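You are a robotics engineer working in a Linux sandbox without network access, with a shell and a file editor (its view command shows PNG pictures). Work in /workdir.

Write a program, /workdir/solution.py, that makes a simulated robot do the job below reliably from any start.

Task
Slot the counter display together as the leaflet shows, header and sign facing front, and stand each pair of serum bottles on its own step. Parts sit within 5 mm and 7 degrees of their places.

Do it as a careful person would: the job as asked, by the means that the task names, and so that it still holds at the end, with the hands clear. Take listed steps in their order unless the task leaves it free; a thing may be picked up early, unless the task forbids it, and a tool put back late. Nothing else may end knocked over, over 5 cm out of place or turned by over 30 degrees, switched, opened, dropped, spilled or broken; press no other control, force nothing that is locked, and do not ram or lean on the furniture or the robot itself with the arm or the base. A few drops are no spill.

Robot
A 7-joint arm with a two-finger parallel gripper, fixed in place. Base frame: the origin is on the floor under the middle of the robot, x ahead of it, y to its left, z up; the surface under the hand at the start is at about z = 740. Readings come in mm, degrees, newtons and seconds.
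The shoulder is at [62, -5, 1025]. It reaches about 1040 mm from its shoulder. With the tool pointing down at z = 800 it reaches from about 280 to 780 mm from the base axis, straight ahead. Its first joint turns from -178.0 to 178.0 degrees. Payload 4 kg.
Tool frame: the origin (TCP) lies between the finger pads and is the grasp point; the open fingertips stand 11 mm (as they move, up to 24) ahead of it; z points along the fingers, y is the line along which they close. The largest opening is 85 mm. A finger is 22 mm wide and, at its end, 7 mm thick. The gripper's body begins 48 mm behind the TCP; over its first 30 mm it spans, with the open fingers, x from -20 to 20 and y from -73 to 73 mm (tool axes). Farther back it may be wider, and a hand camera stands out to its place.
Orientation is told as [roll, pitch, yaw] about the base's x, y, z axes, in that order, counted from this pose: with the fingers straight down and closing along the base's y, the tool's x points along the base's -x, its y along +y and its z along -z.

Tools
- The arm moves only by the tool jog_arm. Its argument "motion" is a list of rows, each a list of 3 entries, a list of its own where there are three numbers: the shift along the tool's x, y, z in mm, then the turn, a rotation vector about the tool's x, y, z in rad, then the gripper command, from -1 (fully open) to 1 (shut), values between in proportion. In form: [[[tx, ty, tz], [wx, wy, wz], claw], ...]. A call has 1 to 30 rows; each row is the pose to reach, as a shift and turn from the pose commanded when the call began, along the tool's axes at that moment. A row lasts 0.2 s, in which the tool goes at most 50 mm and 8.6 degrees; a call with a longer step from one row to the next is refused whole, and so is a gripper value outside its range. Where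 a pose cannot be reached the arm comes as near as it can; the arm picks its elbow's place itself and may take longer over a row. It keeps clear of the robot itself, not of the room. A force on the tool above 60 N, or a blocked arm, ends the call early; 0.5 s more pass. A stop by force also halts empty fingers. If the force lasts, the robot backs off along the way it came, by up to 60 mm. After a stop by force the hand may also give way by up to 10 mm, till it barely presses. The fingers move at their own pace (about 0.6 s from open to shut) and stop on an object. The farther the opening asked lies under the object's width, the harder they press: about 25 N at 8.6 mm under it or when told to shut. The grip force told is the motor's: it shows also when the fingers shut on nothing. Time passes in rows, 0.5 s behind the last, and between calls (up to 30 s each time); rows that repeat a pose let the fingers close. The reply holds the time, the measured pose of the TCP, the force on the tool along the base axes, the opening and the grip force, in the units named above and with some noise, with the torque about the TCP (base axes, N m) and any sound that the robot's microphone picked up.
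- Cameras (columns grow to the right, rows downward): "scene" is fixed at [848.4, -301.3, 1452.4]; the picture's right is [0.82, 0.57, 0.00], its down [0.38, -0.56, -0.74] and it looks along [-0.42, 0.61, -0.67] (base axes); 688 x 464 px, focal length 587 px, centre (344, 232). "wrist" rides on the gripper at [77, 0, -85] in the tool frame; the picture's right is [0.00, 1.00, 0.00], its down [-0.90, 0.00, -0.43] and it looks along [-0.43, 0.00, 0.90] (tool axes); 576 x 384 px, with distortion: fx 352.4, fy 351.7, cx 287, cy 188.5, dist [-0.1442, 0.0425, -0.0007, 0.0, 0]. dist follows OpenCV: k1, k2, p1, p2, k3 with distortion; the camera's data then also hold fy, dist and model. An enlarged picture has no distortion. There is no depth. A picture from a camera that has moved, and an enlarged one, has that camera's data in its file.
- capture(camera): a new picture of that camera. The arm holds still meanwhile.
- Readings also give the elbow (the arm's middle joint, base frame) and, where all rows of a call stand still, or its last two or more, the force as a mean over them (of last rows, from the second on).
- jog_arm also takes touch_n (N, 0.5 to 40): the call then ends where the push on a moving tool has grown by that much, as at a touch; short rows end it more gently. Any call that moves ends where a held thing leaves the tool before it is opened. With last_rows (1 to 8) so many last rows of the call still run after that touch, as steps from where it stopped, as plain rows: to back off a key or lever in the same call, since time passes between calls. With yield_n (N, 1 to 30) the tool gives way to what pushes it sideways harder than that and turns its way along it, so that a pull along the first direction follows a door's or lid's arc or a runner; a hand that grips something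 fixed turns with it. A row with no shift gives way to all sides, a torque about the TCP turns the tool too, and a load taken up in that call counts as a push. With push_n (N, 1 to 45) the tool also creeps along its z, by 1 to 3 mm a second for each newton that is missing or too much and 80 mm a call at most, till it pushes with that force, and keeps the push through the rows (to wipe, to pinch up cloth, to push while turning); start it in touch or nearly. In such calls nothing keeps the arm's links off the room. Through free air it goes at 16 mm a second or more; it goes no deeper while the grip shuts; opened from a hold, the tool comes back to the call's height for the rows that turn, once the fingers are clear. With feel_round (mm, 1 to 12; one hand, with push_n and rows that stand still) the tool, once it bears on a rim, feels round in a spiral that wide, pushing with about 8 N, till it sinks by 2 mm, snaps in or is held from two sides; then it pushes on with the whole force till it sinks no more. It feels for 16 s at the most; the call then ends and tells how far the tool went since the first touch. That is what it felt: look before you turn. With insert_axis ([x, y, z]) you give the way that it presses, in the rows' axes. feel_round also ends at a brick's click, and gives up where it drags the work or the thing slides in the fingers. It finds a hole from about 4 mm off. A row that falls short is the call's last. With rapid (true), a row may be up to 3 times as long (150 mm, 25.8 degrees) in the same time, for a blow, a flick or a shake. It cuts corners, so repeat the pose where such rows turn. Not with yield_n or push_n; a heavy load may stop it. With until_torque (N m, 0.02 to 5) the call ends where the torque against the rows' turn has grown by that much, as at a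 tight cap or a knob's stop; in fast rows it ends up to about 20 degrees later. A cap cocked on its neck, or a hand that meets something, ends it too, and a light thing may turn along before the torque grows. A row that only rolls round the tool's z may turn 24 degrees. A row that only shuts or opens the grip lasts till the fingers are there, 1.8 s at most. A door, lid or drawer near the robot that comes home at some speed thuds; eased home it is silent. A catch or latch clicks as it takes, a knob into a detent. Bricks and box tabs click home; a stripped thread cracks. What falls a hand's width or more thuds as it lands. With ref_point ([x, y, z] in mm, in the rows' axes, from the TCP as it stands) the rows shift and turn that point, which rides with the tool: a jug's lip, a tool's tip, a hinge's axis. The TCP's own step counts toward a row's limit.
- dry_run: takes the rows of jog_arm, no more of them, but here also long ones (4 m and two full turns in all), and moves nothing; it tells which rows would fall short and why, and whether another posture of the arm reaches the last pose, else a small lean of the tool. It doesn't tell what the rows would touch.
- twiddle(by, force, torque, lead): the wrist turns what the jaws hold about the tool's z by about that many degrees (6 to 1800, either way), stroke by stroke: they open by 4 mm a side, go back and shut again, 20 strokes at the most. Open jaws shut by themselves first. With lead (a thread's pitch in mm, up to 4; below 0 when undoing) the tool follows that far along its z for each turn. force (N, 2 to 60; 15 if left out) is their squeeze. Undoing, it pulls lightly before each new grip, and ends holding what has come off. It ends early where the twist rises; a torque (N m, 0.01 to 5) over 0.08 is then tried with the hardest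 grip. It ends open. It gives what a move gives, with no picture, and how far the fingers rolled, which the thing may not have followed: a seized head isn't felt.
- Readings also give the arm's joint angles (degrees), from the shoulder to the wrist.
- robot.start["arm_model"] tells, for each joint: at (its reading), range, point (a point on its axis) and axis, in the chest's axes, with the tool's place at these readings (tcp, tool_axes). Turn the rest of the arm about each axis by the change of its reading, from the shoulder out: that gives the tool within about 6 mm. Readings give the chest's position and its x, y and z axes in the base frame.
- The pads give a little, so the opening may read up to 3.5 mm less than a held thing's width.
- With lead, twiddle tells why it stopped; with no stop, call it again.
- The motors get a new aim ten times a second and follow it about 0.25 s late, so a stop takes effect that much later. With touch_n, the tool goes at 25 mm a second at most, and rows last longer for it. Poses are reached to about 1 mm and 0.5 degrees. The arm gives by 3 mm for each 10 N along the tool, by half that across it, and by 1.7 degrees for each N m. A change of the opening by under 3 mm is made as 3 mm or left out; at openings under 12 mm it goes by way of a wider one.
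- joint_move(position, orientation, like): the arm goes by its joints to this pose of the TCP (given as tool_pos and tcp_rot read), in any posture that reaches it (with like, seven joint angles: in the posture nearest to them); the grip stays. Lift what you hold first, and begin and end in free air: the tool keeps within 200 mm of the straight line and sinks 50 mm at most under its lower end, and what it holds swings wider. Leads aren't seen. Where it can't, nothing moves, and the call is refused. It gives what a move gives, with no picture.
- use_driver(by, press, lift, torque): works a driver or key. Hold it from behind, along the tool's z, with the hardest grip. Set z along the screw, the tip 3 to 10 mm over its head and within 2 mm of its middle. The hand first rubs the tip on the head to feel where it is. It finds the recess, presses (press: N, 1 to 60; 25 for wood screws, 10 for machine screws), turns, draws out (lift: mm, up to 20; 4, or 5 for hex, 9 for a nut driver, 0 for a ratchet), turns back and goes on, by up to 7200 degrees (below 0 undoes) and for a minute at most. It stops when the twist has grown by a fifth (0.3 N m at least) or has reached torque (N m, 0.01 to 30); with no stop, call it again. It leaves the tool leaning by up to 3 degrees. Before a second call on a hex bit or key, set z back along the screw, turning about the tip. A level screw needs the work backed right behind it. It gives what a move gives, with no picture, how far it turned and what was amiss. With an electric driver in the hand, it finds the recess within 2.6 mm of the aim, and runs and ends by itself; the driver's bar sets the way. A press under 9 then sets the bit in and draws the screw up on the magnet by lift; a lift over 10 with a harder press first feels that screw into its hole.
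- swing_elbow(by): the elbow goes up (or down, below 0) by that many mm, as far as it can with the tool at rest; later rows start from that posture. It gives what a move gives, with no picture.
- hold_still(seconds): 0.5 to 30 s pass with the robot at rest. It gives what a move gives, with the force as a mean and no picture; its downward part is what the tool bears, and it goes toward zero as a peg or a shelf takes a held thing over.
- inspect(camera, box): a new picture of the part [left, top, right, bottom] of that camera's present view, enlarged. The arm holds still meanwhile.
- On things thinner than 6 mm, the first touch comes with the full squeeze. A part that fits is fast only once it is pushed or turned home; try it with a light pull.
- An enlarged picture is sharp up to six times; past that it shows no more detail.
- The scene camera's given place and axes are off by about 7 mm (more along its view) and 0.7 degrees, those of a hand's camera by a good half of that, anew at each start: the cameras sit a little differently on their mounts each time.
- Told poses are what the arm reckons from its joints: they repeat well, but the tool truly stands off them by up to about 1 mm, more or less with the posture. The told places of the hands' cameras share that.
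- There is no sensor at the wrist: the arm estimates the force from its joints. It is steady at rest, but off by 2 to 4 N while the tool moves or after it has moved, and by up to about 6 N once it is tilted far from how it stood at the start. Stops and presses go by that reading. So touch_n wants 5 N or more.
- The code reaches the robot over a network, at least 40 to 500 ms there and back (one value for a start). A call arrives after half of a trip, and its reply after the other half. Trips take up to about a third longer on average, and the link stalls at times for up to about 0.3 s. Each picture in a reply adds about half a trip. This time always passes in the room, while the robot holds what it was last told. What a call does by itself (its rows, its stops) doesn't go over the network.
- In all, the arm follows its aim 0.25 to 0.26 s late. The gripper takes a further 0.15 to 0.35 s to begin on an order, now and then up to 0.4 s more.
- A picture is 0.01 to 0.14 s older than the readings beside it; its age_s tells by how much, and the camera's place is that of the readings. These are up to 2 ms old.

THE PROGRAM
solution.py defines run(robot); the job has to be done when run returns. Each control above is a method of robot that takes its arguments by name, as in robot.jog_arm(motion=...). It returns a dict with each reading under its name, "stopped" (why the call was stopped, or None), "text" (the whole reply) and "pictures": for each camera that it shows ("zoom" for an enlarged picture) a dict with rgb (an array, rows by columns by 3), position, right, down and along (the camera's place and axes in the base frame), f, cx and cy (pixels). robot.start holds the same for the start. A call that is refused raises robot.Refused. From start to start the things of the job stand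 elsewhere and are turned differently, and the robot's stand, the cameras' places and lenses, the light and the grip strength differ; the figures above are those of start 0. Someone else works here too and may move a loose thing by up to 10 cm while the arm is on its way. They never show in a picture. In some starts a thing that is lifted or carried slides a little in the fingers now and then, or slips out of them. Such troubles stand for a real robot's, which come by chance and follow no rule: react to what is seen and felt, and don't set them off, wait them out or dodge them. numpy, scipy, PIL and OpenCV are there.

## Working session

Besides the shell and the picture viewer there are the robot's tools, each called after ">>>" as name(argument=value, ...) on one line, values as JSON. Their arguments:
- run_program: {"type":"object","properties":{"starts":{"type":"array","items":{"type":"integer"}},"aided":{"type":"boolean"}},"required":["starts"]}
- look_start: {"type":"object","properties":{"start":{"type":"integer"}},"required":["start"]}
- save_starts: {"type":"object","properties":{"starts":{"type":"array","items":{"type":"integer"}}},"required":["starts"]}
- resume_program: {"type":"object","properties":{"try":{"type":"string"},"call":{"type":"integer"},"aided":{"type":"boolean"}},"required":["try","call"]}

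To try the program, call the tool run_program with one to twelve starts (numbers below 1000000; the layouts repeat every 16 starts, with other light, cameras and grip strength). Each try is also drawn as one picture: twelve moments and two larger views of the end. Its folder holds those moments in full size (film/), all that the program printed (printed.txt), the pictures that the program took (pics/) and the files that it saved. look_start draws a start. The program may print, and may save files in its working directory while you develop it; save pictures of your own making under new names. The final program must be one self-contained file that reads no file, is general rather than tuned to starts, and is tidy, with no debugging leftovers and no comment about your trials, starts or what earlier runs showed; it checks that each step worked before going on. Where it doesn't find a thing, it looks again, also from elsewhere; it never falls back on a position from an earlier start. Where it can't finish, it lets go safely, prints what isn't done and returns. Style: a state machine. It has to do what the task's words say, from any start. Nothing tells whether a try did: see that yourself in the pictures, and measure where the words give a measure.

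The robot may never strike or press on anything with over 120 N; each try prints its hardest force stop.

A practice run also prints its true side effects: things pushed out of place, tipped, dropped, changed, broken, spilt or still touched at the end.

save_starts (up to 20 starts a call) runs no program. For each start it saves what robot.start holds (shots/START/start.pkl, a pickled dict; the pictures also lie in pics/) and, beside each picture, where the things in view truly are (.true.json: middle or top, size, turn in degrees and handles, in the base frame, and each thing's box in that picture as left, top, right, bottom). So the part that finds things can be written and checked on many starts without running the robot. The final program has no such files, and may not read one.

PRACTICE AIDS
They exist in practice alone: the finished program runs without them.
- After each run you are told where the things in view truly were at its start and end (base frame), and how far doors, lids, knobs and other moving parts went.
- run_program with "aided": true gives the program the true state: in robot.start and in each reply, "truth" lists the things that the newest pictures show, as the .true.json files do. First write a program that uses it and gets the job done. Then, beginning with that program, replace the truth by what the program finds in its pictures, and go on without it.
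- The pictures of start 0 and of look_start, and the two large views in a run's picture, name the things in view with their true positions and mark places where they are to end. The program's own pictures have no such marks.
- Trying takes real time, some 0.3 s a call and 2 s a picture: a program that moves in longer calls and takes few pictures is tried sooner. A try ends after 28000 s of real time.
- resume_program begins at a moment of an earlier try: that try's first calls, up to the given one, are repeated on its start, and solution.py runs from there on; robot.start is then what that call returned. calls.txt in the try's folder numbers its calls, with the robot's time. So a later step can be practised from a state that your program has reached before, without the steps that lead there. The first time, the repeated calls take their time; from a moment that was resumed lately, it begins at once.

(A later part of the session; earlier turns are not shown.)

```bash
cd /workdir && cat src/e_plan.py
```

```text
from d_bench import *


# ------------------------------------------------------------------ grasps and routes

MARGIN = 25.0       # the room that the hand and its load keep on their way
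STAND_OFF = 50.0    # how far back the hand stops to look before it grasps
HOVER = 22.0        # how far over its place a part is held for the last look
SKIM = 5.0          # from how high the fingertips feel their way down beside a flat part
RIM = 6.0           # how far the fingers reach over the edge of a plate that they scoop up
RUN_UP = 8.0        # the gap between the shut fingers and a plate that they are about to push
STAGING = 2.0       # the cost of setting a part down and taking it anew
COCKING = 7.0       # the cost of taking a step with a leaning hand, which holds it by its edges only


@dataclass(eq=False)
class Grasp:
    pose: np.ndarray        # the tool in the part's frame
    width: float            # what it holds
    opening: float          # how wide the fingers come in
    release: float          # how wide they let go
    cost: float
    skims: bool = False     # whether the fingertips have to reach down to what the part lies on
    scoop: float = 0.0      # the fingers' slant, if it takes a lying plate by an edge with a gap under it
    sure: bool = True       # whether the part can be measured well enough in it to be seated


@lru_cache(maxsize=None)
def hand_points(opening):
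    return hand_solids(opening).surface(9)


def pinches(point, closing, way, tilts, openings, cost=0.0, beyond=0.0, skims=False):
    """Grasps whose pads end at or beyond a point, tilted about the line along which they close."""
    attitude = np.eye(4)
    attitude[:3, :3] = np.array([np.cross(closing, way), closing, way]).T
    back = shift(0, 0, beyond - tip_reach(openings[0]))
    return [Grasp(shift(point) @ attitude @ turn(Y, tilt) @ flip @ back, *openings, cost, skims)
            for tilt in tilts for flip in (UPRIGHT, HALF_TURN)]


def edge_pinches(shape, point, closing, openings, cost):
    """Grasps across the edges of a plate, from either face and at any slant."""
    grasps = []
    for way in (shape.normal, -shape.normal):
        for tilt in range(-60, 61, 15):
            corner = 11 * abs(np.sin(np.radians(tilt)))
            for past, skims in ((-1.0, True), (5.0, False)):
                tips = point + way * (shape.thickness / 2 + past - corner)
                grasps += pinches(tips, closing, way, [tilt], openings, cost + skims, skims=skims)
    return grasps


def web_pinches():
    """Grasps of a step with a fingertip's corner in each recess; their slant reaches farther than any other."""
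    return [replace(grasp, sure=False) for tilt in (*range(-55, -24, 5), *range(25, 56, 5))
            for grasp in pinches(Z * (RECESS_FLOOR + 1 + 11 * abs(np.sin(np.radians(tilt)))), X, -Z, [tilt],
                                 (36, 56, 54), 10, skims=True)]


@lru_cache(maxsize=None)
def usual_grasps(shape):
    """Grasps from above for a part that stands upright."""
    tilts = range(-45, 46, 5)
    if shape is SIDE:
        return pinches((0, 36, 4), X, -Z, range(-20, 21, 4), (6, 30, 17))
    if shape is STEP:
        return [grasp for x in (0, 25, 50) for grasp in
                pinches((x, 0, -6.5), Y, -Z, tilts[1::2], (44, 62, 55), 0.02 * x)]
    if shape is HEADER:
        return [grasp for x in range(-60, 61, 15) for grasp in
                pinches((x, 0, header_top(x) - 50), Y, -Z, tilts, (6, 34, 44), 0.01 * abs(x))]
    if shape is SIGN:
        return [grasp for z in (7, 11) for grasp in
                pinches((0, 0, z), Y, -Z, range(-20, 21, 10), (4, 16, 15), 0.3 * (z - 4))]
    return pinches((0, 0, 3), Y, -Z, (0, 5, 10, 20), (26, 44, 37))


@lru_cache(maxsize=None)
def all_grasps(shape):
    """The usual grasps, and those for a part that has fallen."""
    all_round, grasps = range(0, 360, 15), []
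    if shape is SIDE:
        for y, z in ((30, 0), (70, 20), (65, -50), (0, -50), (-65, -50)):
            grasps += pinches((0, y, z), X, -Z, all_round, (6, 24, 17), 1.5, 8)
        grasps += edge_pinches(SIDE, np.array([0, 79.5, 56]), Y, (25, 39, 37), 2)
        grasps += edge_pinches(SIDE, np.array([0, 53, 25]), Y, (78, 85, 85), 3)
        grasps += edge_pinches(SIDE, np.array([0, -62, -48.5]), Z, (55, 69, 67), 3)
    elif shape is STEP:
        for x in (0, 45, 78):
            grasps += pinches((x, 0, 0), Y, -Z, all_round, (44, 60, 55), 1 + 0.01 * x, 5)
        for x, y in product((0, 45), (-19, 19)):
            grasps += pinches((x, y, 0), Z, -Y, all_round, (30, 46, 42), 2, 14)
    elif shape is HEADER:
        for x, z in product((-75, 0, 75), (-25, 15)):
            grasps += pinches((x, 0, z), Y, -Z, all_round, (6, 24, 20), 1.5, 8)
        rim = [((x, 0, header_top(x)), -unit(np.array([x / 98 ** 2, 0, (header_top(x) - 23.5) / 29 ** 2])))
               for x in 98 * np.cos(np.radians(range(10, 171, 5)))]
        rim += [((x, 0, -52.5), Z) for x in (-86, *range(-56, 57, 8), 86)]
        rim += [((x, 0, z), -X * np.sign(x)) for x, z in product((-98, 98), range(-42, 20, 8))]
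        for (point, way), (slant, opening, cost) in product(rim, ((40, 22, 3), (50, 27, 5))):
            grasps += [replace(grasp, scoop=slant, sure=False)
                       for grasp in pinches(point, Y, way, [0], (6, opening, 20), cost, RIM)]
    elif shape is SIGN:
        for x, z in product((-22, 0, 22), (-7, 7)):
            grasps += pinches((x, 0, z), Y, -Z, all_round, (4, 16, 15), 2, 4)
        for z in (-9, 9):
            grasps += edge_pinches(SIGN, Z * z, X, (80, 85, 85), 3)
        for x in (-22, 22):
            grasps += edge_pinches(SIGN, X * x, Z, (42, 56, 54), 2)
    else:
        for z, tilt in product((0, -10), range(35, 136, 10)):
            cos, sin = np.cos(np.radians(tilt)), np.sin(np.radians(tilt))
            across = pinches((0, 0, z - 10 * cos), Y, -Z, [tilt], (26, 42, 37), 1, (7.5 - 11 * abs(cos)) / sin)
            grasps += [replace(grasp, sure=False) for grasp in across]
    hands = {grasp.opening: hand_solids(grasp.opening) for grasp in grasps}
    grasps = [grasp for grasp in grasps if hands[grasp.opening].at(grasp.pose).clearance(shape.points) > 1.5]
    return usual_grasps(shape) + grasps + (web_pinches() if shape is STEP else [])


# The shut fingers, with their tips just over the ground.
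PUSHERS = [grasp for closing in (X, Y) for grasp in pinches(Z * 2, closing, -Z, [0], (0, 0, 0), skims=True)]


def scooping(part, grasp):
    """The tool's poses before the edge of a lying plate, with a fingertip under it, and on the way up."""
    flat = part.pose @ grasp.pose
    fingers, under = flat[:3, 2], -np.sign(flat[2, 1])
    hinge, inward = part.points[(part.points @ fingers).argmax()], unit(fingers * [1, 1, 0])
    angles = np.linspace(0, grasp.scoop + 90 - angle(fingers, Z), 6)
    turns = [turned_about(hinge, np.cross(Z, inward), degrees) for degrees in angles]
    T = turns[-1] @ flat
    edge = apply(flat, (0, under * grasp.width / 2, tip_reach(grasp.width) - RIM))
    pad = apply(T, (0, under * grasp.opening / 2, tip_reach(grasp.opening) - RIM))
    arc = [shift(apply(raised, edge) - pad + 2 * inward) @ T for raised in turns]
    return [shift(-9 * inward) @ arc[0], *arc]


# The planner's rounds: the grasps, how often the part may be taken anew, and the cost that ends the search.
SEARCH_ORDER = [(usual_grasps, 0, 9), (usual_grasps, 1, 14), (all_grasps, 0, 10), (all_grasps, 1, 19),
                (all_grasps, 4, np.inf)]


@dataclass
class Plan:
    part: Body
    grasp: Grasp
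    source: Spot        # where the part rests, as the twin pose that the grasp refers to
    target: Spot        # where it is to go, likewise
    cost: float


class Planner:
    """Chooses grasps and collision-free ways within the arm's reach."""

    def __init__(self, arm):
        self.arm = arm
        self.mishaps = []       # poses that the tool failed to reach or to grasp at

    def held_over(self, spot, grasp, height):
        """The tool's pose with the part lifted out of a spot, leaning as the reach demands; and the lean."""
        T = shift(Z * height) @ spot.pose @ grasp.pose
        across = unit(T[:3, 1] * [1, 1, 0])
        facing = across @ self.arm.outward(place(T))
        pivot = place(spot.pose) + Z * spot.mouth - across * np.sign(facing) * (grasp.width / 2 - 3)
        return self.arm.lean(T, pivot, np.cross(Z, across) if abs(facing) > 0.6 else None)

    def before(self, T):
        """The pose from which the hand goes straight in to T."""
        return self.arm.lean(T @ shift(0, 0, -STAND_OFF), apply(T, (0, 0, 10)))[0]

    def room(self, T, grasp, opening, obstacles):
        """The room round the hand and the wrist at a grasp and on the way to it."""
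        points, wrist = hand_points(opening), self.arm.wrist(T)
        room = obstacles.clearance(apply(T, points))
        if grasp.skims and room > -1:
            room = obstacles.clearance(apply(shift(Z * SKIM) @ T, points))
        if room > 0:
            forearm = wrist - self.arm.forearm(wrist) * np.array([[0], [90], [180]])
            room = min(room, obstacles.clearance(apply(self.before(T), points)),
                       obstacles.distances(forearm).min() - 75)
        return room

    def failures(self, T):
        return sum(norm(place(T) - place(pose)) < 80 and norm(offset(T, pose)[3:]) < 18 for pose in self.mishaps)

    def access(self, spot, grasp, opening, obstacles):
        """The cheapest way to hold a part in a spot with this grasp: (cost, twin spot)."""
        options = []
        for twin in spot.shape.twins:
            T = spot.pose @ twin @ grasp.pose
            if T[2, 2] < 0.1 and (abs(T[2, 1]) < 0.3 or not spot.shape.round):
                way, tilt = replace(spot, pose=spot.pose @ twin), angle(T[:3, 2], -Z)
                top, lean = self.held_over(way, grasp, spot.depth)
                cramped = norm((self.arm.wrist(top) - self.arm.shoulder)[:2]) < 0.39 * self.arm.span
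                cocked = spot.shape is STEP and not spot.name and lean > 3
                if lean <= spot.lean and self.arm.at_ease(top) and not cramped:
                    options.append((4 * lean / spot.lean + 0.1 * lean + 0.015 * tilt + 0.0005 * tilt ** 2
                                    + abs(self.arm.roll(T)) / 100 + 1.5 * self.failures(T) ** 2
                                    + COCKING * cocked, way))
        best = np.inf, None
        for cost, way in sorted(options, key=lambda option: option[0]):
            if cost < best[0]:
                room = self.room(self.held_over(way, grasp, 0)[0], grasp, opening, obstacles)
                cost += 0.1 * max(9 - room, 0) ** 2
                if room > 0.5 and cost < best[0]:
                    best = cost, way
        return best

    def scoop_access(self, part, grasp, obstacles):
        """What it costs to scoop a plate up, and the spot that it is raised to."""
        if abs((part.pose @ grasp.pose)[2, 1]) > 0.8:
            way = scooping(part, grasp)
            room = min(self.room(T, grasp, grasp.opening, obstacles) for T in way[:2])
            if room > 0 and self.arm.at_ease(way[0]) and self.arm.at_ease(way[1]):
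                raised = Spot(part.shape, way[-1] @ inv(grasp.pose), 10, 0, 2)
                cost, spot = self.access(raised, grasp, grasp.opening, obstacles)
                return cost + 0.5 * max(5 - room, 0), spot
        return np.inf, None

    def pick_up(self, part, spot, grasp, obstacles):
        if grasp.scoop:
            return self.scoop_access(part, grasp, obstacles)
        return self.access(spot, grasp, grasp.opening, obstacles)

    def nudge(self, bench, part):
        """The Plan to push a lying plate by its edge to where it is easiest to take, or None."""
        shape, obstacles = part.shape, bench.obstacles([part])
        if shape not in RACKS or abs(part.pose[2, :3] @ shape.normal) < 0.9:
            return None
        best = Plan(part, None, None, None, np.inf)
        for way in (turn(Z, yaw)[:3, 0] for yaw in range(0, 360, 15)):
            start = Spot(shape, bench.behind(part, way, RUN_UP + 9), 3, 0, 30)
            entries = {pusher: self.access(start, pusher, 0, bench.obstacles())[0] for pusher in PUSHERS}
            pusher = min(entries, key=entries.get)
            for distance, plate in bench.pushed(part, way):
                end = replace(start, pose=start.pose @ shift(RUN_UP + distance, 0, 0))
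                cost = (entries[pusher] + self.access(end, pusher, 0, obstacles)[0]) / 4 + distance / 30
                if cost + 4 >= best.cost:
                    break
                spot = bench.spot_of(plate)
                cost += min(grasp.cost + self.pick_up(plate, spot, grasp, obstacles)[0]
                            for grasp in all_grasps(shape) if grasp.scoop or grasp.width > shape.thickness)
                if cost < best.cost:
                    best = Plan(part, pusher, start, end, cost)
        return best if best.grasp else None

    def plan(self, bench, part, seat, held=None, direct=True):
        """The next move of a part toward a seat, if need be to a spot where it can be taken anew.

        With direct off, the part is only to be set down out of the way. Returns None if that can't be done.
        """
        obstacles, goal = bench.obstacles([part]), bench.goal(seat)
        source = None if held else bench.spot_of(part)

        @lru_cache(maxsize=None)
        def access(spot, grasp):
            if spot is goal and not grasp.sure:
                return np.inf, None
            return self.access(spot, grasp, grasp.release if spot is goal else grasp.opening, obstacles)

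        @lru_cache(maxsize=None)
        def pick_up(grasp):
            return self.pick_up(part, source, grasp, obstacles)

        @lru_cache(maxsize=None)
        def stages_for(family):
            return [stage for stage in bench.stages(part, self.arm.shoulder, family is all_grasps)
                    if direct or held or norm(place(stage.pose) - place(part.pose)) > 100]

        def onward_costs(stages, grasps, regrasps):
            """What it costs to bring the part to the seat by way of each stage; legs to stages count half."""
            grasps = [grasp for grasp in grasps if not grasp.scoop and (regrasps > 1 or access(goal, grasp)[1])]
            holds = np.array([[access(stage, grasp)[0] + grasp.cost / 2 for grasp in grasps] for stage in stages])
            seating = np.array([access(goal, grasp)[0] + grasp.cost / 2 for grasp in grasps])
            stops = STAGING + np.array([stage.risk for stage in stages])
            costs = stops + (holds + seating).min(1, initial=np.inf)
            for _ in range(regrasps - 1):
                holding = (holds / 2 + costs[:, None]).min(0)
                costs = np.minimum(costs, stops + (holds / 2 + holding).min(1))
            return costs if direct else np.minimum(costs, 60 + stops)

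        best = Plan(part, held, source, goal, np.inf)
        for family, regrasps, enough in SEARCH_ORDER:
            grasps = family(part.shape)
            picks = {held: (0, None)} if held else {grasp: pick_up(grasp) for grasp in grasps}
            picks = {grasp: pick for grasp, pick in picks.items() if pick[0] < np.inf}
            stages = stages_for(family) if picks and regrasps else []
            targets = [(goal, 1, 0)] if direct else []
            if stages:
                targets += zip(stages, [0.5] * len(stages), onward_costs(stages, grasps, regrasps))
            targets.sort(key=lambda target: target[2])
            for (target, share, onward), (grasp, (pick, start)) in product(targets, picks.items()):
                if (grasp.cost + pick) * share + onward < best.cost:
                    put, end = access(target, grasp)
                    cost = (grasp.cost + pick + put) * share + onward
                    if cost < best.cost:
                        best = Plan(part, grasp, start, end, cost)
            if best.cost < enough:
                return best
        return None

    def route(self, goal, points, things, surroundings=Solids()):
        """Poses to a goal that keep the points (in the tool frame) clear, and the room at each."""
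        def rooms_at(poses):
            return np.array([[solids.clearance(apply(T, points)) for T in poses] for solids in (things, surroundings)])

        start = self.arm.pose
        ends = rooms_at((start, goal))
        extremes = points[::len(points) // 60]
        high = max(place(start)[2], place(goal)[2])
        best = np.inf, None, None
        for midway, rise, inward in product((0.5, 0, 1), (0, 20, 40, 65, 90, 120, 160, 200, 260), (0, 70, 140)):
            cost = rise + inward + 100 * (midway != 0.5)
            if cost < best[0]:
                corners = [np.r_[place(T)[:2], high + rise] for T in (start, goal)]
                middle = np.mean(corners, 0)
                corners.insert(1, middle - self.arm.outward(middle) * inward)
                poses = self.arm.sweep(start, goal, corners, midway)
                rooms = rooms_at(poses)
                swung = np.array([[norm((apply(T, extremes) - apply(end, extremes))[:, :2], axis=1).min()
                                   for T in poses] for end in (start, goal)])
                lacking = np.minimum(MARGIN, (ends[..., None] - 1 + 0.4 * swung).min(1)) - rooms
                touches = ((rooms[0] < 2) & (lacking[0] > 3)).any()
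                awkward = not all(self.arm.at_ease(T) for T in poses[2:])
                cost += 25 * lacking.max(1).clip(0).sum() + 2000 * touches + 250 * awkward
                if cost < best[0]:
                    best = cost, poses, rooms.min(0)
        return best[1:]
```

```bash
cd /workdir && cat src/f_job.py
```

```text
from e_plan import *


# ------------------------------------------------------------------ the job

BY_FACES = (3, 0.8, 8, 0.5, 8, 0.5)     # how a part may sit off in the fingers, along the tool's axes
BY_EDGES = (4, 1.2, 4, 3, 8, 3)
COCKED = (6, 3, 8, 6, 8, 6)
TOUCH = 9.0                             # N
SQUEEZE = 16.0                          # how far under a part's width the fingers are told to close
SIGHT = 420.0                           # from how far the hand's camera looks the board over
# Where the camera looks (in the plinth's frame) and how the hand is turned: yaw, lean, side tilt.
LOOKOUTS = [((-20, -40), 0, 15, 5), ((-250, -30), 0, 25, 10), ((-190, -20), -90, 35, 0),
            ((0, -40), -90, 10, 0), ((180, -40), -90, 25, 0), ((200, -40), -180, 15, -10),
            ((-40, -40), -180, 20, 0)]
BEFORE_SIGN = ((0, SIGN_Y - 70), 0, 0, 0)
# Where to try a part, round the measured place, when it doesn't go in.
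PROBES = [(0, 0), (0, 0), (1.2, 1.2), (-1.2, -1.2), (1.2, -1.2), (-1.2, 1.2), (2.4, 2.4), (-2.4, -2.4)]
MOST_PICKS, MOST_NUDGES, MOST_SEARCHES = 16, 6, 24


class State(Enum):
    SURVEY = auto()     # find the plinth and every part
    CHOOSE = auto()     # take the next empty seat, and a part and a grasp for it
    NUDGE = auto()      # a lying plate can't be taken where it is
    APPROACH = auto()   # go to the part and look whether it is still there
    GRASP = auto()
    LIFT = auto()
    CARRY = auto()
    AIM = auto()        # measure the part in the hand and its place
    INSERT = auto()
    RELEASE = auto()
    VERIFY = auto()
    PUT_BACK = auto()   # the part in the hand can't go anywhere else as it is held
    RECOVER = auto()    # a move was stopped
    SEARCH = auto()     # something isn't where it was thought to be
    REVIEW = auto()     # look the finished display over
    STOP = auto()


class Interrupted(Exception):
    """A move was stopped before its end."""


class Stuck(Exception):
    """The job can't go on."""


class Job:
    def __init__(self, robot):
        self.robot = robot
        self.arm = Arm(robot)
        self.eyes = Eyes(self.arm)
        self.planner = Planner(self.arm)
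        self.bench = self.seat = self.plan = None
        self.held = None            # the Grasp of the part in the hand, as last measured
        self.origin = None          # the Spot that it was taken from
        self.done = {}              # the part in each filled seat
        self.clues = []             # the pictures that showed a part not to be at its place
        self.in_doubt = False       # whether the display may not be as it is thought to be
        self.counts = Counter()
        self.state = State.SURVEY

    def run(self):
        try:
            while self.state is not State.STOP:
                try:
                    self.state = getattr(self, self.state.name.lower())()
                except (Interrupted, self.robot.Refused):
                    self.count("stopped moves", 20)
                    self.state = State.RECOVER
        except Stuck as reason:
            print("Stopped:", reason)
        self.finish()

    def count(self, what, most):
        self.counts[what] += 1
        if self.counts[what] > most:
            raise Stuck("too many " + what)

    # -------------------------------------------------------------- moving and looking

    def move(self, poses, speed=1.0, **options):
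        if not self.arm.follow(poses, speed, **options):
            miss = offset(self.arm.pose, poses[-1])
            if self.held and not self.holding():
                raise Interrupted
            if norm(miss[:3]) > 4 or norm(miss[3:]) > 2:
                self.planner.mishaps.append(poses[-1])
                raise Interrupted

    def holding(self):
        return abs(self.arm.width - self.held.width) < max(2.5, 0.15 * self.held.width)

    def let_go(self):
        held, self.held = self.held, None
        self.arm.grip(held.release)
        self.move([self.planner.before(self.arm.pose)], 0.4, rest=6)

    def travel(self, goal):
        points = hand_points(round(self.arm.width))
        if self.held:
            points = np.r_[points, apply(inv(self.held.pose), self.plan.part.shape.points)]
        if self.bench:
            obstacles = self.bench.supports(), self.bench.surroundings
        else:
            obstacles = [Solids.box((-1500, 1500), (-1500, 1500), (0, BOARD_LEVEL + 170))]
        poses, rooms = self.planner.route(goal, points, *obstacles)
        self.move(poses, np.clip(rooms / 35, 0.3, 0.8 if self.held else 1))

    def unwind(self):
        """Takes the arm up and back into its usual posture."""
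        arm, aloft = self.arm, self.viewpoint(self.bench.frame, LOOKOUTS[3], 500)
        arm.follow([arm.lean(shift(Z * (place(aloft) - place(arm.pose))) @ arm.pose)[0]], 0.5)
        arm.unwind(aloft)

    def viewpoint(self, frame, lookout, distance=SIGHT):
        (x, y), yaw, lean, tilt = lookout
        attitude = frame @ turn(X, lean) @ turn(Y, tilt) @ turn(Z, yaw) @ DOWN
        return self.arm.lean(self.eyes.facing(apply(frame, (x, y, 20)), attitude, distance), slack=10)[0]

    def look_from(self, frame, lookout, distance=SIGHT):
        self.travel(self.viewpoint(frame, lookout, distance))
        return self.eyes.look("wrist")

    def facing_robot(self, point):
        """A frame on the board at this point whose y leads away from the robot."""
        return shift(*point[:2], BOARD_LEVEL) @ turn(Z, heading(self.arm.outward(point)) - 90)

    def board_zooms(self):
        return [self.eyes.zoom(apply(self.bench.frame, Solids.box(xs, (-200, 120), (0, 100)).surface(400)))
                for xs in ((-400, 60), (-110, 400))]

    def close_views(self, part):
        """A picture from the wrist, and an enlarged one of the part and what it stands on."""
        points = part.points
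        if self.bench.solids([part]).clearance(points) < 50 and part.shape is not STEP:
            points = np.r_[points, place(part.pose) + np.eye(3) * 70, place(part.pose) - np.eye(3) * 70]
        return [self.eyes.look("wrist"), self.eyes.zoom(points)]

    def confirm(self, part, freedom):
        """Measures a resting part from close by; forgets its place if it isn't there."""
        views = self.close_views(part)
        starts = [(part.pose, FAR[1:])]
        if part.shape in RACKS:
            foot, along = part.points[part.points[:, 2].argmin()], np.cross(part.pose[:3, :3] @ part.shape.normal, Z)
            starts += [(turned_about(foot, along, lean) @ part.pose, NEAR) for lean in (-3, 0, 3)]
        others = self.bench.solids([part])
        fits = [fit_one(part.shape, pose, views, freedom, others, reaches) for pose, reaches in starts]
        part.pose = max(fits, key=lambda fit: fit.merit).pose
        if convincing(part.shape, self.bench.follow_up(views, [Play([part], freedom, reach=2)])[part]):
            self.bench.read(part, views)
            return True
        self.bench.lose(part)
        self.clues = views
        return False

    def find_in_hand(self, part, views, freedom):
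        """The pose of the held part, which may have slid or swung between the fingers."""
        tool, others = self.arm.pose, self.bench.solids()
        pads = Z * (tip_reach(self.held.width) - 12)

        def slipped(across, slides, swings, tilts=(0,)):
            return np.array([tool @ shift(x, 0, z) @ turned_about(pads, (tilt, swing, 0)) @ inv(self.held.pose)
                             for x, z, swing, tilt in product(across, slides, swings, tilts)])

        def fitted(poses):
            return [fit_one(part.shape, pose, views, freedom, others, FAR[2:], tool) for pose in poses]

        def likelihood(fit):
            slip = offset(part.pose, fit.pose)
            return fit.merit - 0.003 * fit.seen * min(norm(slip[:3]) + norm(slip[3:]), 20)

        if freedom is COCKED:
            fits = fitted(slipped([0], (0, 6), range(-16, 17, 4), range(-10, 11, 5)))
        else:
            fits = fitted(slipped([0], (0, 6, 12), (0, 6, -6, 13, -13)))
        if max(fits, key=likelihood).support < part.shape.proof + 0.1:
            poses = slipped(range(-70, 71, 5), range(-30, 61, 5), range(-90, 91, 6))
            poses = poses[part.shape.solids.distances(inv(poses)[:, :3] @ tool @ np.r_[pads, 1]).min(0) < 12]
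            fits += fitted(poses[np.argsort(-colour_scores(part.shape, poses, views, 3))[:100:5]])
        return max(fits, key=likelihood).pose

    # -------------------------------------------------------------- the states

    def survey(self):
        self.arm.grip(85)
        scene = self.eyes.first["scene"].pose
        middle = place(scene) + scene[:3, 2] * (BOARD_LEVEL - place(scene)[2]) / scene[2, 2]
        for swing in (0, 25, -25, 50, -50):
            frame = self.facing_robot(apply(turned_about(self.arm.shoulder, Z, swing), middle))
            overhead = self.viewpoint(frame, ((0, 0), -45, 20, 0), 480)
            rise = np.clip(place(overhead)[2] - place(self.arm.pose)[2], 0, 150)
            self.arm.follow([self.arm.lean(shift(Z * rise) @ self.arm.pose)[0]])
            self.arm.unwind(overhead)
            first = self.eyes.look("wrist")
            first.camera.balance(first.brightest(), BRIGHTEST_RGB)
            rough = find_plinth(first)
            if rough is None:
                rough = find_plinth(self.eyes.look("scene"))
            if rough is None:
                continue
            frame = levelled(rough, BOARD_LEVEL)
            if frame[:3, 1] @ self.arm.outward(place(frame)) < 0:
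                frame = frame @ HALF_TURN
            self.bench = take_stock([first] + [self.look_from(frame, lookout) for lookout in LOOKOUTS], rough)
            if self.bench:
                correct_scene_camera(self.bench, self.board_zooms())
                return State.CHOOSE
        raise Stuck("the plinth wasn't found")

    def tick_off(self):
        """Notes which seats are filled.

        A side has to stand straight before it takes the steps. A part that has passed before,
        or has been put in anew, gets the benefit of the cameras' error.
        """
        for seat in reversed(SEATS):
            benefit = min(self.counts[seat], 3) / 2 + (self.done.pop(seat, None) is not None)
            if any(seat in other.on for other in self.done):
                limits = LOOSELY
            else:
                limits = 4 + benefit, (2.5 if seat.shape is SIDE else 5) + benefit
            if self.bench.occupant(seat, *limits):
                self.done[seat] = self.bench.occupant(seat, *limits)

    def choose(self):
        bench = self.bench
        self.tick_off()
        empty = [seat for seat in SEATS if seat not in self.done]
        if not empty:
            return State.REVIEW
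        loose = [part for part in bench.parts if part not in self.done.values()]
        strays = [part for part in loose if bench.over_plinth(part)]
        strays.sort(key=lambda part: -place(part.pose)[2])
        due = [part for part in loose if part.shape is empty[0].shape and part not in strays]
        due.sort(key=lambda part: (bench.at_home(part), norm(place(part.pose) - self.arm.shoulder)))
        wanted = Solids.join(part.solids for part in strays + due)
        beside = [part for part in loose if part not in strays + due and wanted.clearance(part.points) < 45]
        beside.sort(key=lambda part: wanted.clearance(part.points))
        for part in strays + due + beside:
            seats = [seat for seat in empty if seat.shape is part.shape]
            own = [seat for seat in seats if bench.occupant(seat, *LOOSELY) is part
                   and all(bench.occupant(below, *LOOSELY) for below in seat.on)]
            self.seat = (own + seats)[0]
            self.plan = self.planner.plan(bench, part, self.seat, direct=self.seat in (empty[0], *own))
            if self.plan:
                return State.APPROACH
        for part in due if self.counts["nudges"] < MOST_NUDGES else ():
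            self.plan = self.planner.nudge(bench, part)
            if self.plan:
                return State.NUDGE
        self.count(f"looks for a way to take the {empty[0].name}", 3)
        bench.refusals.clear()
        return State.SEARCH

    def nudge(self):
        plan, arm, part = self.plan, self.arm, self.plan.part
        self.counts["nudges"] += 1
        start, end = (self.planner.held_over(spot, plan.grasp, 0)[0] for spot in (plan.source, plan.target))
        arm.grip(0)
        self.travel(self.planner.before(start))
        before = part.pose
        if self.confirm(part, (5, 5, 2, 2, 2, 4)) and norm(place(part.pose) - place(before)) < RUN_UP / 2:
            if arm.follow([arm.lean(shift(Z * SKIM) @ start)[0]], 0.3, touch_n=TOUCH):
                self.skim(start)
                arm.follow([shift(Z) @ end @ inv(start) @ arm.pose], 0.1, touch_n=TOUCH)
                part.pose = shift((place(arm.pose) - place(start)) * [1, 1, 0]) @ part.pose
            self.bench.lose(part)
            self.move([self.planner.before(arm.pose)], 0.4)
        return State.SEARCH

    def approach(self):
        plan, part = self.plan, self.plan.part
        self.count(f"tries at the {self.seat.name}", 2 * MOST_PICKS)
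        self.arm.raise_elbow()
        if self.arm.flipped:
            self.unwind()
        self.arm.grip(plan.grasp.opening)
        self.travel(self.planner.before(self.planner.held_over(plan.source, plan.grasp, 0)[0]))
        before = part.pose
        tilt = 1.5 if part.shape in RACKS else 0.3
        if not self.confirm(part, (5, 5, 0.7, tilt, tilt, 4) if self.bench.at_home(part) else (5, 5, 2, 2, 2, 4)):
            return State.SEARCH
        if norm(place(part.pose) - place(before)) > 8 or norm(offset(before, part.pose)[3:]) > 8:
            return State.CHOOSE
        plan.source.pose = part.pose @ inv(before) @ plan.source.pose
        return State.GRASP

    def grasp(self):
        plan, arm = self.plan, self.arm
        self.count(f"grasps of the {self.seat.name}", MOST_PICKS)
        T = self.planner.held_over(plan.source, plan.grasp, 0)[0]
        if self.scoop() if plan.grasp.scoop else self.reach_in(T):
            arm.grip(max(plan.grasp.width - SQUEEZE, 0))
            self.held = replace(plan.grasp, cost=0)
            if self.holding():
                return State.LIFT
            self.held = None
            arm.grip(plan.grasp.opening)
        self.planner.mishaps.append(T)
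        self.bench.lose(plan.part)
        self.move([self.planner.before(arm.pose)], 0.5)
        return State.SEARCH

    def reach_in(self, T):
        """Takes the open fingers to a grasp; False if they meet something or the part isn't between them."""
        arm, part, skims = self.arm, self.plan.part, self.plan.grasp.skims
        near = arm.lean(shift(Z * SKIM) @ T if skims else T @ shift(0, 0, -4))[0]
        self.move([self.planner.before(T), between(self.planner.before(T), near, 0.2)], 0.4)
        arm.follow([near], 0.3, touch_n=2 * TOUCH)
        if norm(place(arm.pose) - place(near)) > 4:
            return False
        arm.settle(near)
        fit = fit_one(part.shape, part.pose, [self.eyes.look("wrist")], (2,) * 6, self.bench.solids([part]))
        if fit.seen > 100 and fit.least < 0.25 * part.shape.proof:
            return False
        if skims:
            self.skim(T)
        else:
            arm.follow([T], 0.3)
        return True

    def skim(self, T):
        """Feels for the top beside a flat part and sets the fingertips so that they close just over it."""
        arm, grasp = self.arm, self.plan.grasp
        advance = (tip_reach(grasp.width) - tip_reach(grasp.opening)) * -T[2, 2]
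        arm.follow([shift(0, 0, -advance - 7) @ T], 0.05, touch_n=TOUCH)
        height = place(arm.pose)[2] + advance + 0.6 - place(T)[2]
        arm.follow([shift(0, 0, height + 3) @ T], 0.2)
        arm.settle(shift(0, 0, height) @ T)

    def scoop(self):
        """Pinches a lying plate by its edge and raises it till it lies along the fingers; False if that fails."""
        arm, way = self.arm, scooping(self.plan.part, self.plan.grasp)
        self.travel(self.planner.before(way[0]))
        arm.follow(way[:1], 0.3, touch_n=TOUCH)
        if norm(place(arm.pose) - place(way[0])) > 4:
            return False
        arm.settle(way[0])
        arm.follow(way[1:2], 0.1)
        arm.grip(0)
        return arm.width > self.plan.grasp.width - 2 and arm.follow(way[2:], 0.12)

    def column(self, spot, start, end):
        """Poses that take the held part from one height over a spot to another."""
        heights = np.linspace(start, end, int(abs(end - start) / 4) + 2)[1:]
        return [self.planner.held_over(spot, self.held, height)[0] for height in heights]

    def lift(self):
        spot, turns = self.plan.source, self.bench.unhooking(self.plan.part)
        self.bench.lose(self.plan.part)
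        self.origin = spot
        if turns:
            self.move([self.arm.lean(T @ self.arm.pose)[0] for T in turns], 0.15)
            spot = replace(spot, pose=turns[-1] @ spot.pose, depth=25)
        self.move(self.column(spot, 0, spot.depth + 4), 0.15)
        return State.CARRY

    def carry(self):
        target = self.plan.target
        self.travel(self.planner.held_over(target, self.held, target.depth + HOVER)[0])
        return State.AIM

    def aim(self):
        bench, part, target, tool = self.bench, self.plan.part, self.plan.target, self.arm.pose
        if not self.holding():
            raise Interrupted
        part.pose = tool @ inv(self.held.pose)
        views = self.close_views(part)
        by_edges = part.shape in RACKS and self.held.width > part.shape.thickness
        cocked = self.held.scoop or self.arm.width > self.held.width + 0.6
        freedom = COCKED if cocked else BY_EDGES if by_edges else BY_FACES
        part.pose = self.find_in_hand(part, views, freedom)
        base = target.base or bench.plinth
        on_base = inv(base.pose) @ target.pose
        plays = [Play([part], freedom, tool, 2)] + [Play([base], ON_BOARD)] * (base in bench.racks)
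        fits = bench.follow_up(views, plays)
        self.held = replace(self.held, pose=inv(part.pose) @ tool)
        if base in bench.racks and not convincing(base.shape, fits[base]):
            bench.find_rack(base, views, part)
        display = fits[bench.plinth]
        if target.base is bench.plinth and display.seen > 300 and not convincing(PLINTH, display):
            self.count("looks for the plinth", 5)
            if not bench.relocate([self.look_from(bench.frame, LOOKOUTS[3]), *self.board_zooms()]):
                self.in_doubt = True
                return self.replan()
        if target.name:
            target.pose = nearest_twin(part.shape, bench.goal(self.seat).pose, target.pose)
        elif target.base:
            target.pose = base.pose @ on_base
        hover, _ = self.planner.held_over(target, self.held, target.depth + HOVER)
        if self.planner.access(target, self.held, self.held.release, bench.obstacles())[1] is None:
            return self.replan()
        if norm(offset(self.arm.pose, hover)[3:]) > 4 or norm((place(hover) - place(self.arm.pose))[:2]) > 8:
            self.count(f"corrections of the {self.seat.name}", 2 * MOST_PICKS)
            return State.CARRY
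        return State.INSERT

    def replan(self, direct=False):
        """Finds a spot to set the held part down at, so that it can be taken anew; with direct, or its seat."""
        self.count("changes of plan", 16)
        plan = self.planner.plan(self.bench, self.plan.part, self.seat, self.held, direct)
        if not plan:
            return State.PUT_BACK
        self.plan = plan
        return State.CARRY

    def insert(self):
        arm, target = self.arm, self.plan.target
        misses = target.base, target.shape, target.name
        probe = PROBES[self.counts[misses] % len(PROBES)]
        spot = replace(target, pose=shift(self.bench.frame[:3, :2] @ probe) @ target.pose)
        entry = self.column(spot, spot.depth + HOVER, spot.depth + 3)
        self.move(entry, 0.3)
        arm.settle(entry[-1])
        seated, lean = self.planner.held_over(spot, self.held, 0)
        left = spot.depth + 3
        for _ in range(4):
            through = arm.follow(self.column(spot, left, -2.5 if self.held.sure else -9), 0.12, touch_n=TOUCH)
            left, before = place(arm.pose)[2] - place(seated)[2], left
            if not self.holding():
                raise Interrupted
            if left < spot.leeway(lean):
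                return State.RELEASE
            if through or before - left < 1:
                break
        self.move(self.column(spot, left, spot.depth + HOVER), 0.25)
        self.counts[misses] += 1
        if self.counts[misses] % len(PROBES):
            return State.AIM
        self.bench.refusals.add((target.base, target.shape))
        self.in_doubt = True
        return self.replan()

    def straighten(self):
        """Pushes leaning sides upright with the part that has just been set on them."""
        bench, target = self.bench, self.plan.target
        across = bench.plinth.pose[:3, 0]
        back = across * (across @ (place(bench.seat_pose(self.seat)) - place(target.pose)))
        if norm(back) > 2.5:
            self.arm.follow([shift(back) @ self.arm.pose], 0.05, touch_n=TOUCH)
            target.pose = shift(back) @ target.pose
            for seat in SEATS:
                part = bench.occupant(seat, *LOOSELY)
                if part:
                    part.pose = nearest_twin(part.shape, bench.seat_pose(seat), part.pose)

    def release(self):
        part = self.plan.part
        if self.plan.target.on and not part.shape.round:
            self.straighten()
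        self.counts[self.seat] += bool(self.plan.target.name)
        part.pose = self.plan.target.pose
        self.bench.parts.append(part)
        self.let_go()
        return State.VERIFY

    def verify(self):
        there = self.confirm(self.plan.part, (3, 3, 3, 4, 4, 2))
        return State.CHOOSE if there and not self.in_doubt else State.SEARCH

    def put_back(self):
        arm, spot = self.arm, self.origin
        self.travel(self.planner.held_over(spot, self.held, spot.depth + HOVER)[0])
        arm.follow(self.column(spot, spot.depth + HOVER, 0), 0.12, touch_n=TOUCH)
        self.let_go()
        return State.SEARCH

    def recover(self):
        arm = self.arm
        arm.follow([arm.pose], rest=2)
        strained = arm.strained
        if self.held and not self.holding():
            last_held, self.held = arm.pose @ inv(self.held.pose), None
            self.bench.traces[self.plan.part.shape] = [last_held, self.origin.pose, self.plan.target.pose]
        arm.follow([arm.lean(shift(0, 0, 30) @ arm.pose)[0]], 0.3, touch_n=2 * TOUCH)
        arm.raise_elbow()
        if self.bench is None:
            return State.SURVEY
        if strained or arm.flipped:
            self.unwind()
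        return self.replan(direct=bool(self.plan.target.name)) if self.held else State.SEARCH

    def search(self):
        self.count("searches", MOST_SEARCHES)
        bench = self.bench
        focus = apply(inv(bench.frame), place(self.arm.pose))[:2]
        views, self.clues, self.in_doubt = self.clues, [], False
        for count, lookout in enumerate(sorted(LOOKOUTS, key=lambda lookout: norm(lookout[0] - focus)), 1):
            self.travel(self.viewpoint(bench.frame, lookout))
            if count == 1:
                self.arm.grip(85)
            views.append(self.eyes.look("wrist"))
            if count == 3 and bench.recount(views + self.board_zooms(), 0.35):
                return State.CHOOSE
        bench.recount(views + self.board_zooms())
        return State.CHOOSE

    def review(self):
        self.arm.grip(30)
        views = [self.look_from(self.bench.plinth.pose, BEFORE_SIGN, 220)]
        views += [self.look_from(self.bench.frame, LOOKOUTS[k]) for k in (0, 6)]
        self.bench.recount(views + [self.eyes.zoom(np.concatenate([body.points for body in self.bench.mounted()]))])
        self.tick_off()
        if len(self.done) == len(SEATS):
            return State.STOP
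        self.count("reviews", 3)
        return State.CHOOSE

    def finish(self):
        """Sets down what the hand still holds, takes the hand clear and tells what isn't done."""
        arm = self.arm
        try:
            if self.held and self.holding():
                arm.follow([arm.lean(shift(0, 0, -300) @ arm.pose)[0]], 0.3, touch_n=TOUCH)
                self.let_go()
            self.held = None
            if self.bench and place(arm.pose)[2] < self.bench.level + 260:
                self.look_from(self.bench.frame, LOOKOUTS[3])
        except (Interrupted, self.robot.Refused):
            print("The hand couldn't be taken clear.")
        undone = [seat.name for seat in SEATS if not (self.bench and self.bench.occupant(seat, 5, 7))]
        print("Not done: " + ", ".join(undone) if undone else "The display stands complete.")


def run(robot):
    Job(robot).run()
```

```bash
cd /workdir && sed -n 1,330p src/d_bench.py
```

```text
from c_arm import *


# ------------------------------------------------------------------ where things are

BOARD_LEVEL = 748.0
BOARD = (-380, 380), (-200, 120)        # round the plinth's middle
GROUND = Solids.join([Solids.box(*BOARD, (-8, 0)), Solids.box((-900, 900), (-260, 900), (-200, -8))])
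# The room that is left to the leaflet and to what may stand on the table to both sides.
SURROUNDINGS = Solids.join([Solids.box((-360, 380), (0, 200), (0, 320)).at(shift(0, 135, 0) @ turn(X, -30)),
                            Solids.box((-900, -560), (-240, 900), (-8, 130)),
                            Solids.box((560, 900), (-240, 900), (-8, 130))])
LOOSELY = 12, 10                        # how far off a part may be that is still in its seat
ON_BOARD = (4, 4, 0, 0, 0, 1)           # how far a rack may be off
STOCK = {STEP: 3, SIDE: 2, HEADER: 1, SIGN: 1, **{bottle: 2 for bottle in BOTTLES}}


@dataclass(eq=False)
class Spot:
    """A pose in which a part can rest, and how it goes in or comes out there."""
    shape: Shape
    pose: np.ndarray
    depth: float        # the lift that frees the part
    mouth: float        # the height over the part's middle about which it may lean
    lean: float         # the most that it may lean meanwhile
    name: str = ""      # of a seat in the display
    on: tuple = ()      # the seats of the parts that carry it
    base: Body = None   # the rack or plinth in whose slot it lies

    @property
    def risk(self):
        """The cost of setting a part down here: a plate that stands free may topple."""
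        return 2.0 if self.shape in RACKS and self.base is None else 0.0

    def leeway(self, lean):
        """How far over this spot a part may come to a stop and be let go; a leaning header binds in its forks."""
        if not self.name:
            return 6.0 if self.base else 8.0
        binds = FORK_TOP - FORK_FLOOR - 4 - 2 / np.tan(np.radians(lean + 0.1))
        return 2.4 + 1.2 * max(binds, 0) * (self.shape is HEADER)


def make_seats():
    """The parts' places in the plinth's frame, in the leaflet's order."""
    side_z = SIDE_SLOT_FLOOR + 76
    sides = tuple(Spot(SIDE, shift(x, SIDE_Y, side_z), 20, -58, 2, name + " side")
                  for x, name in ((SIDE_X, "right"), (-SIDE_X, "left")))
    steps = [Spot(STEP, shift(0, SIDE_Y + y, side_z + z - 3), 52, 3, 12.5, name + " step", sides)
             for (y, z), name in zip(TREADS, ("front", "middle", "top"))]
    header = Spot(HEADER, shift(0, SIDE_Y + FORK_Y, side_z + FORK_FLOOR + 32.5), 47, -9, 21, "header", sides)
    bottles = [Spot(bottle, step.pose @ shift(x, 0, RECESS_FLOOR + 34), 6, -31, 2, f"{name} {bottle.name}", (step,))
               for step, bottle in zip(steps[::-1], BOTTLES[::-1])
               for x, name in ((-RECESS_X, "left"), (RECESS_X, "right"))]
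    sign = Spot(SIGN, shift(0, SIGN_Y, SIGN_SLOT_FLOOR + 21), 14, -9, 2, "sign")
    return [*sides, *steps, header, *bottles, sign]


SEATS = make_seats()
# The turns in which a plate can stand in a slot that runs along x.
STANDS = {SIDE: [turn(Z, 90), turn(Z, 90) @ turn(X, -90)],
          HEADER: [turn(Y, spin) for spin in (0, 90, -90)],
          SIGN: [turn(Y, spin) for spin in (0, 90, -90, 180)]}
PLINTH_SLOTS = {SIDE: [shift(x, SIDE_Y, SIDE_SLOT_FLOOR) @ turn(Z, 90) for x in (-SIDE_X, SIDE_X)],
                SIGN: [shift(0, SIGN_Y, SIGN_SLOT_FLOOR)]}


def standing(shape, foot, attitude):
    """The pose in which a part, turned to an attitude, has its lowest edge or face at a foot."""
    points = apply(attitude, shape.points)
    lowest = points[points[:, 2] < points[:, 2].min() + 0.5]
    middle = (lowest.min(0) + lowest.max(0)) / 2
    return foot @ shift(-middle[0], -middle[1], -points[:, 2].min()) @ attitude


def nearest_twin(shape, pose, like):
    return max((pose @ twin for twin in shape.twins), key=lambda T: (T[:3, :3] * like[:3, :3]).sum())


def misfit(shape, pose, wanted):
    """The shift (along wanted's axes) and the angle between two poses of a part."""
    turned = norm(offset(wanted, nearest_twin(shape, pose, wanted))[3:])
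    return offset(wanted, pose)[:3], angle(pose[:3, 2], wanted[:3, 2]) if shape.round else turned


def convincing(shape, fit, plainly=0.0):
    """Whether the pictures show the part where the fit has it."""
    return fit.seen > (25 if shape.round else 50) and fit.support > shape.proof + plainly * (1 - shape.proof)


def together(fits):
    seen = sum(fit.seen for fit in fits)
    return Fit(fits[0].pose, seen, sum(fit.seen * fit.support for fit in fits) / max(seen, 1))


def grid(frame, xs, ys, spacing):
    return apply(frame, np.mgrid[xs[0]:xs[1]:spacing, ys[0]:ys[1]:spacing, 0:1].reshape(3, -1).T)


def upside_down(sign, views, others):
    """Whether the plainest picture shows the lettering in the half of the sign that was taken for the lower."""
    halves = [grid(sign.pose @ shift(0, -2, 0) @ turn(X, 90), (-20, 21), zs, 1.5) for zs in ((4, 13), (-13, -4))]

    def redness(view, points):
        at = view.project(points)
        return tint(view.rgb(at))[0][view.holds(at, 2) & ~Solids.join([view.hand, others]).hide(view.eye, points, 0.5)]

    pairs = [[redness(view, points) for points in halves] for view in views
             if angle(view.eye - place(sign.pose), -sign.pose[:3, 1]) < 85]
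    contrasts = [upper.mean() - lower.mean() for upper, lower in pairs if min(len(upper), len(lower)) > 20]
    return max(contrasts, key=abs, default=0) > 0.12


class Bench:
    """The plinth, the parts that have been found and the things that they stand on."""

    def __init__(self, plinth_pose):
        self.plinth = Body(PLINTH, plinth_pose)
        self.frame = plinth_pose @ shift(0, 0, -13)     # on the board, where the plinth first stood
        self.surroundings = SURROUNDINGS.at(self.frame)
        self.parts = []
        self.homes = []                                 # where parts stood at first
        self.racks = []
        self.traces = {}                                # for each shape, the poses near which a part was lost
        self.refusals = set()                           # slots' bases and the shapes that didn't go in there

    @property
    def level(self):
        return place(self.frame)[2]

    @property
    def bodies(self):
        return [self.plinth, *self.parts]

    def solids(self, but=()):
        return Solids.join(body.solids for body in self.bodies + self.racks if body not in but)

    def supports(self, but=()):
        """All that a part may rest on."""
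        return Solids.join([self.solids(but), GROUND.at(self.frame)])

    def obstacles(self, but=()):
        return Solids.join([self.supports(but), self.surroundings])

    def note_homes(self):
        """Keeps the parts' first places as spots to set them down at, and the racks there."""
        self.homes = [Body(part.shape, part.pose) for part in self.parts]
        for part in self.parts:
            if part.shape in RACKS:
                along = np.cross(part.pose[:3, :3] @ part.shape.normal, Z)
                pose = shift(*place(part.pose)[:2], self.level + 6) @ turn(Z, heading(along))
                self.racks.append(Body(RACKS[part.shape], pose))

    def at_home(self, part):
        return any(norm(place(part.pose) - place(home.pose)) < 6 for home in self.homes)

    def lose(self, part):
        """Forgets where a part is, but not where it was."""
        self.parts.remove(part)
        self.traces[part.shape] = [part.pose]

    def missing(self):
        return [shape for shape, count in STOCK.items()
                for _ in range(count - sum(part.shape is shape for part in self.parts))]

    # -------------------------------------------------------------- seats and other spots

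    def seat_pose(self, seat):
        return self.plinth.pose @ seat.pose

    def occupant(self, seat, shifted, turned):
        """The part that sits in a seat, off by less than a shift and a turn, if any."""
        for part in self.parts:
            if part.shape is seat.shape:
                by, degrees = misfit(part.shape, part.pose, self.seat_pose(seat))
                if norm(by) < shifted and degrees < turned:
                    return part
        return None

    def goal(self, seat):
        """A seat as a spot on the bench, following the parts that carry it."""
        pose = self.seat_pose(seat)
        mouth = apply(pose, Z * seat.mouth)
        drift = np.zeros(3)
        for below in seat.on:
            part, nominal = self.occupant(below, *LOOSELY), self.seat_pose(below)
            if part:
                drift += apply(nearest_twin(part.shape, part.pose, nominal) @ inv(nominal), mouth) - mouth
        return replace(seat, pose=shift(drift / max(len(seat.on), 1)) @ pose, base=self.plinth)

    def over_plinth(self, body):
        return (np.abs(apply(inv(self.plinth.pose), place(body.pose))[:2]) < (100, 111)).all()

    def mounted(self):
        """The plinth and the parts that stand on it."""
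        return [body for body in self.bodies if self.over_plinth(body)]

    def spot_of(self, body):
        """How a part comes out of where it rests."""
        shape, pose = body.shape, body.pose
        bottom = body.points[:, 2].min() - place(pose)[2]
        for seat in SEATS:
            by, degrees = misfit(shape, pose, self.seat_pose(seat))
            if seat.shape is shape and norm(by) < 25 and degrees < 25:
                return Spot(shape, pose, seat.depth, seat.mouth, seat.lean + 2)
        if shape in RACKS and abs(pose[2, :3] @ shape.normal) < 0.3:
            return Spot(shape, pose, 20 if self.over_plinth(body) else 13, bottom + 8, 9)
        return Spot(shape, pose, 3, bottom, 15 if shape is STEP and pose[2, 2] > 0.97 else 3)

    def unhooking(self, part):
        """The turns that bring a step level when it hangs aslant on another part by its upper notch."""
        tilt = angle(part.pose[:3, 2], Z)
        if part.shape is not STEP or not 7 < tilt < 70:
            return []
        notch = apply(part.pose, (SIDE_X * np.sign(part.pose[2, 0]), 0, -6))
        if self.solids([part]).clearance(notch[None]) > 3:
            return []
        axis = unit(np.cross(part.pose[:3, 2], Z))
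        return [turned_about(notch, axis, degrees) for degrees in np.linspace(0, tilt, 8)[1:]]

    def slots(self, shape):
        """The slots that take a plate: each as its base and a frame on its floor."""
        slots = [(rack, rack.pose @ shift(0, 0, -6)) for rack in self.racks
                 if rack.shape is not RACKS[SIGN] or shape is SIGN]
        slots += [(self.plinth, self.plinth.pose @ floor) for floor in PLINTH_SLOTS.get(shape, ())]
        return [(base, floor) for base, floor in slots if (base, shape) not in self.refusals]

    def clearings(self, part, attitude, near):
        """Up to two poses of a part, turned to an attitude, where the board has room for it."""
        taken = np.concatenate([body.points for body in self.bodies + self.racks if body is not part])
        pose = standing(part.shape, UPRIGHT, attitude)
        spots = grid(UPRIGHT, *BOARD, 15)
        prints = (spots[:, None] + apply(pose, part.shape.points[::len(part.shape.points) // 50]))[..., :2]
        room = KDTree(apply(inv(self.frame), taken)[:, :2]).query(prints, distance_upper_bound=60)[0].min(1)
        within = (np.abs(prints - np.mean(BOARD, 1)) < np.ptp(BOARD, axis=1) / 2).all((1, 2))
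        inland = prints[..., 1].min(1) - BOARD[1][0] + 10
        worth = np.minimum(room, inland).clip(None, 60) - 0.08 * norm(apply(self.frame, spots) - near, axis=1)
        poses, free = [], within & (room > 12)
        while free.any() and len(poses) < 2:
            best = spots[free][worth[free].argmax()]
            free &= norm(spots - best, axis=1) > 200
            poses.append(self.frame @ shift(best) @ pose)
        return poses

    def stages(self, part, near, anyhow):
        """Free spots to set a part down at; anyhow includes those in other attitudes."""
        shape = part.shape
        if shape in RACKS:
            places = [(base, standing(shape, floor @ flip, stand)) for base, floor in self.slots(shape)
                      for flip in (UPRIGHT, HALF_TURN) for stand in STANDS[shape][:None if anyhow else 1]]
        else:
            places = [(None, home.pose) for home in self.homes if home.shape is shape]
        if anyhow and shape is not SIGN:
            places += [(None, pose) for rest in STANDS.get(shape, [UPRIGHT]) + shape.rests[1:]
                       for yaw in range(0, shape.headings(rest), 45)
                       for pose in self.clearings(part, turn(Z, yaw) @ rest, near)]
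        bodies = [(base, Body(shape, pose)) for base, pose in places]
        return [replace(self.spot_of(body), lean=2, base=base) for base, body in bodies
                if self.solids([part, base]).clearance(body.points) > 5]

    # -------------------------------------------------------------- lying plates

    def tops(self, points):
        """The height of the table, the board or a rack at each of the points."""
        floor = Solids.join([GROUND.at(self.frame), *(rack.solids for rack in self.racks)])
        over = (np.abs(floor.local(points)) < floor.halves[:, None])[..., :2].all(-1)
        return (over * (floor.poses[:, 2, 3] + floor.halves[:, 2])[:, None]).max(0)

    def settled(self, shape, pose):
        """The pose in which a lying plate has sunk as low on those tops as it can."""
        points = apply(pose, shape.solids.surface(5))
        middle, up = points.mean(0), pose[:3, :3] @ shape.normal
        terms = np.c_[(points - middle)[:, :2], np.ones(len(points))]
        dx, dy, height = linprog(Z, -terms, -self.tops(points), bounds=(None, None)).x
        tipping = np.degrees(np.cross(up * np.sign(up[2]), unit(np.array([-dx, -dy, 1]))))
        return shift(0, 0, height + shape.thickness / 2 - middle[2]) @ turned_about(middle, tipping) @ pose

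    def behind(self, part, way, gap):
        """A frame on the ground, a gap behind a lying plate, whose x leads along a way through its middle."""
        middle = part.points.mean(0)
        lane = part.points[np.abs((part.points - middle) @ np.cross(Z, way)) < 15]
        foot = middle + way * (((lane - middle) @ way).min() - gap)
        return shift(*foot[:2], self.tops(foot[None])[0]) @ turn(Z, heading(way))

    def pushed(self, part, way):
        """Yields how far a lying plate can be pushed along a way, and how it then lies."""
        things = Solids.join([self.surroundings, *(body.solids for body in self.bodies if body is not part)])
        least = min(things.clearance(part.points) - 2, 5)
        lowest = min(part.points[:, 2].mean(), self.level + part.shape.thickness / 2) - 1.5
        plate = Body(part.shape, self.settled(part.shape, part.pose))
        for distance in range(15, 200, 15):
            ahead = plate.points + way * 15
            if (self.tops(ahead) - ahead[:, 2]).max() > 5:
                return
            plate = Body(part.shape, self.settled(part.shape, shift(way * 15) @ plate.pose))
            if things.clearance(plate.points) < least or plate.points[:, 2].mean() < lowest:
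                return
            yield distance, plate

    # -------------------------------------------------------------- keeping track

    def follow_up(self, views, extra=(), reaches=(7, 4, *NEAR)):
        """Fits all that is known to new pictures and takes over what they bear out.

        extra holds the Plays of bodies that may have moved farther than the rest.
        Returns each body's Fit.
        """
        special = [play.bodies[0] for play in extra]
        mounted = self.mounted()
        bodies = self.bodies + [body for body in special if body not in self.bodies]
        plays = [Play(mounted, (6, 6, 1, 0.05, 0.05, 2)), *extra]
        for part in self.parts:
            if part not in special:
                give, tilt = 0.6 if part in mounted else 2.5, 0.8 if part.shape in RACKS else 0.2
                plays.append(Play([part], (give, give, 0.4, tilt, tilt, give / 2)))
        fixed = {view.camera: (1, 1, 1, 0.08, 0.08, 0.08) for view in views if not view.camera.on_hand}
        mounts = {camera: camera.correction for camera in fixed}
        fits = dict(zip(bodies, refine(bodies, views, plays, reaches, self.solids(bodies), fixed)))
        for camera, mount in mounts.items():
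            camera.correction = mount
        display = together([fits[body] for body in mounted])
        for body, fit in fits.items():
            riding = body in mounted and body not in special
            if convincing(PLINTH, display) if riding else convincing(body.shape, fit):
                body.pose = fit.pose
        return {**fits, self.plinth: display}

    def relocate(self, views):
        """Looks for the plinth round where it was and moves what stands on it along; True if found."""
        mounted, best = self.mounted(), None
        spots = grid(self.plinth.pose @ shift(0, 0, -13), (-130, 130), (-130, 130), 8)
```

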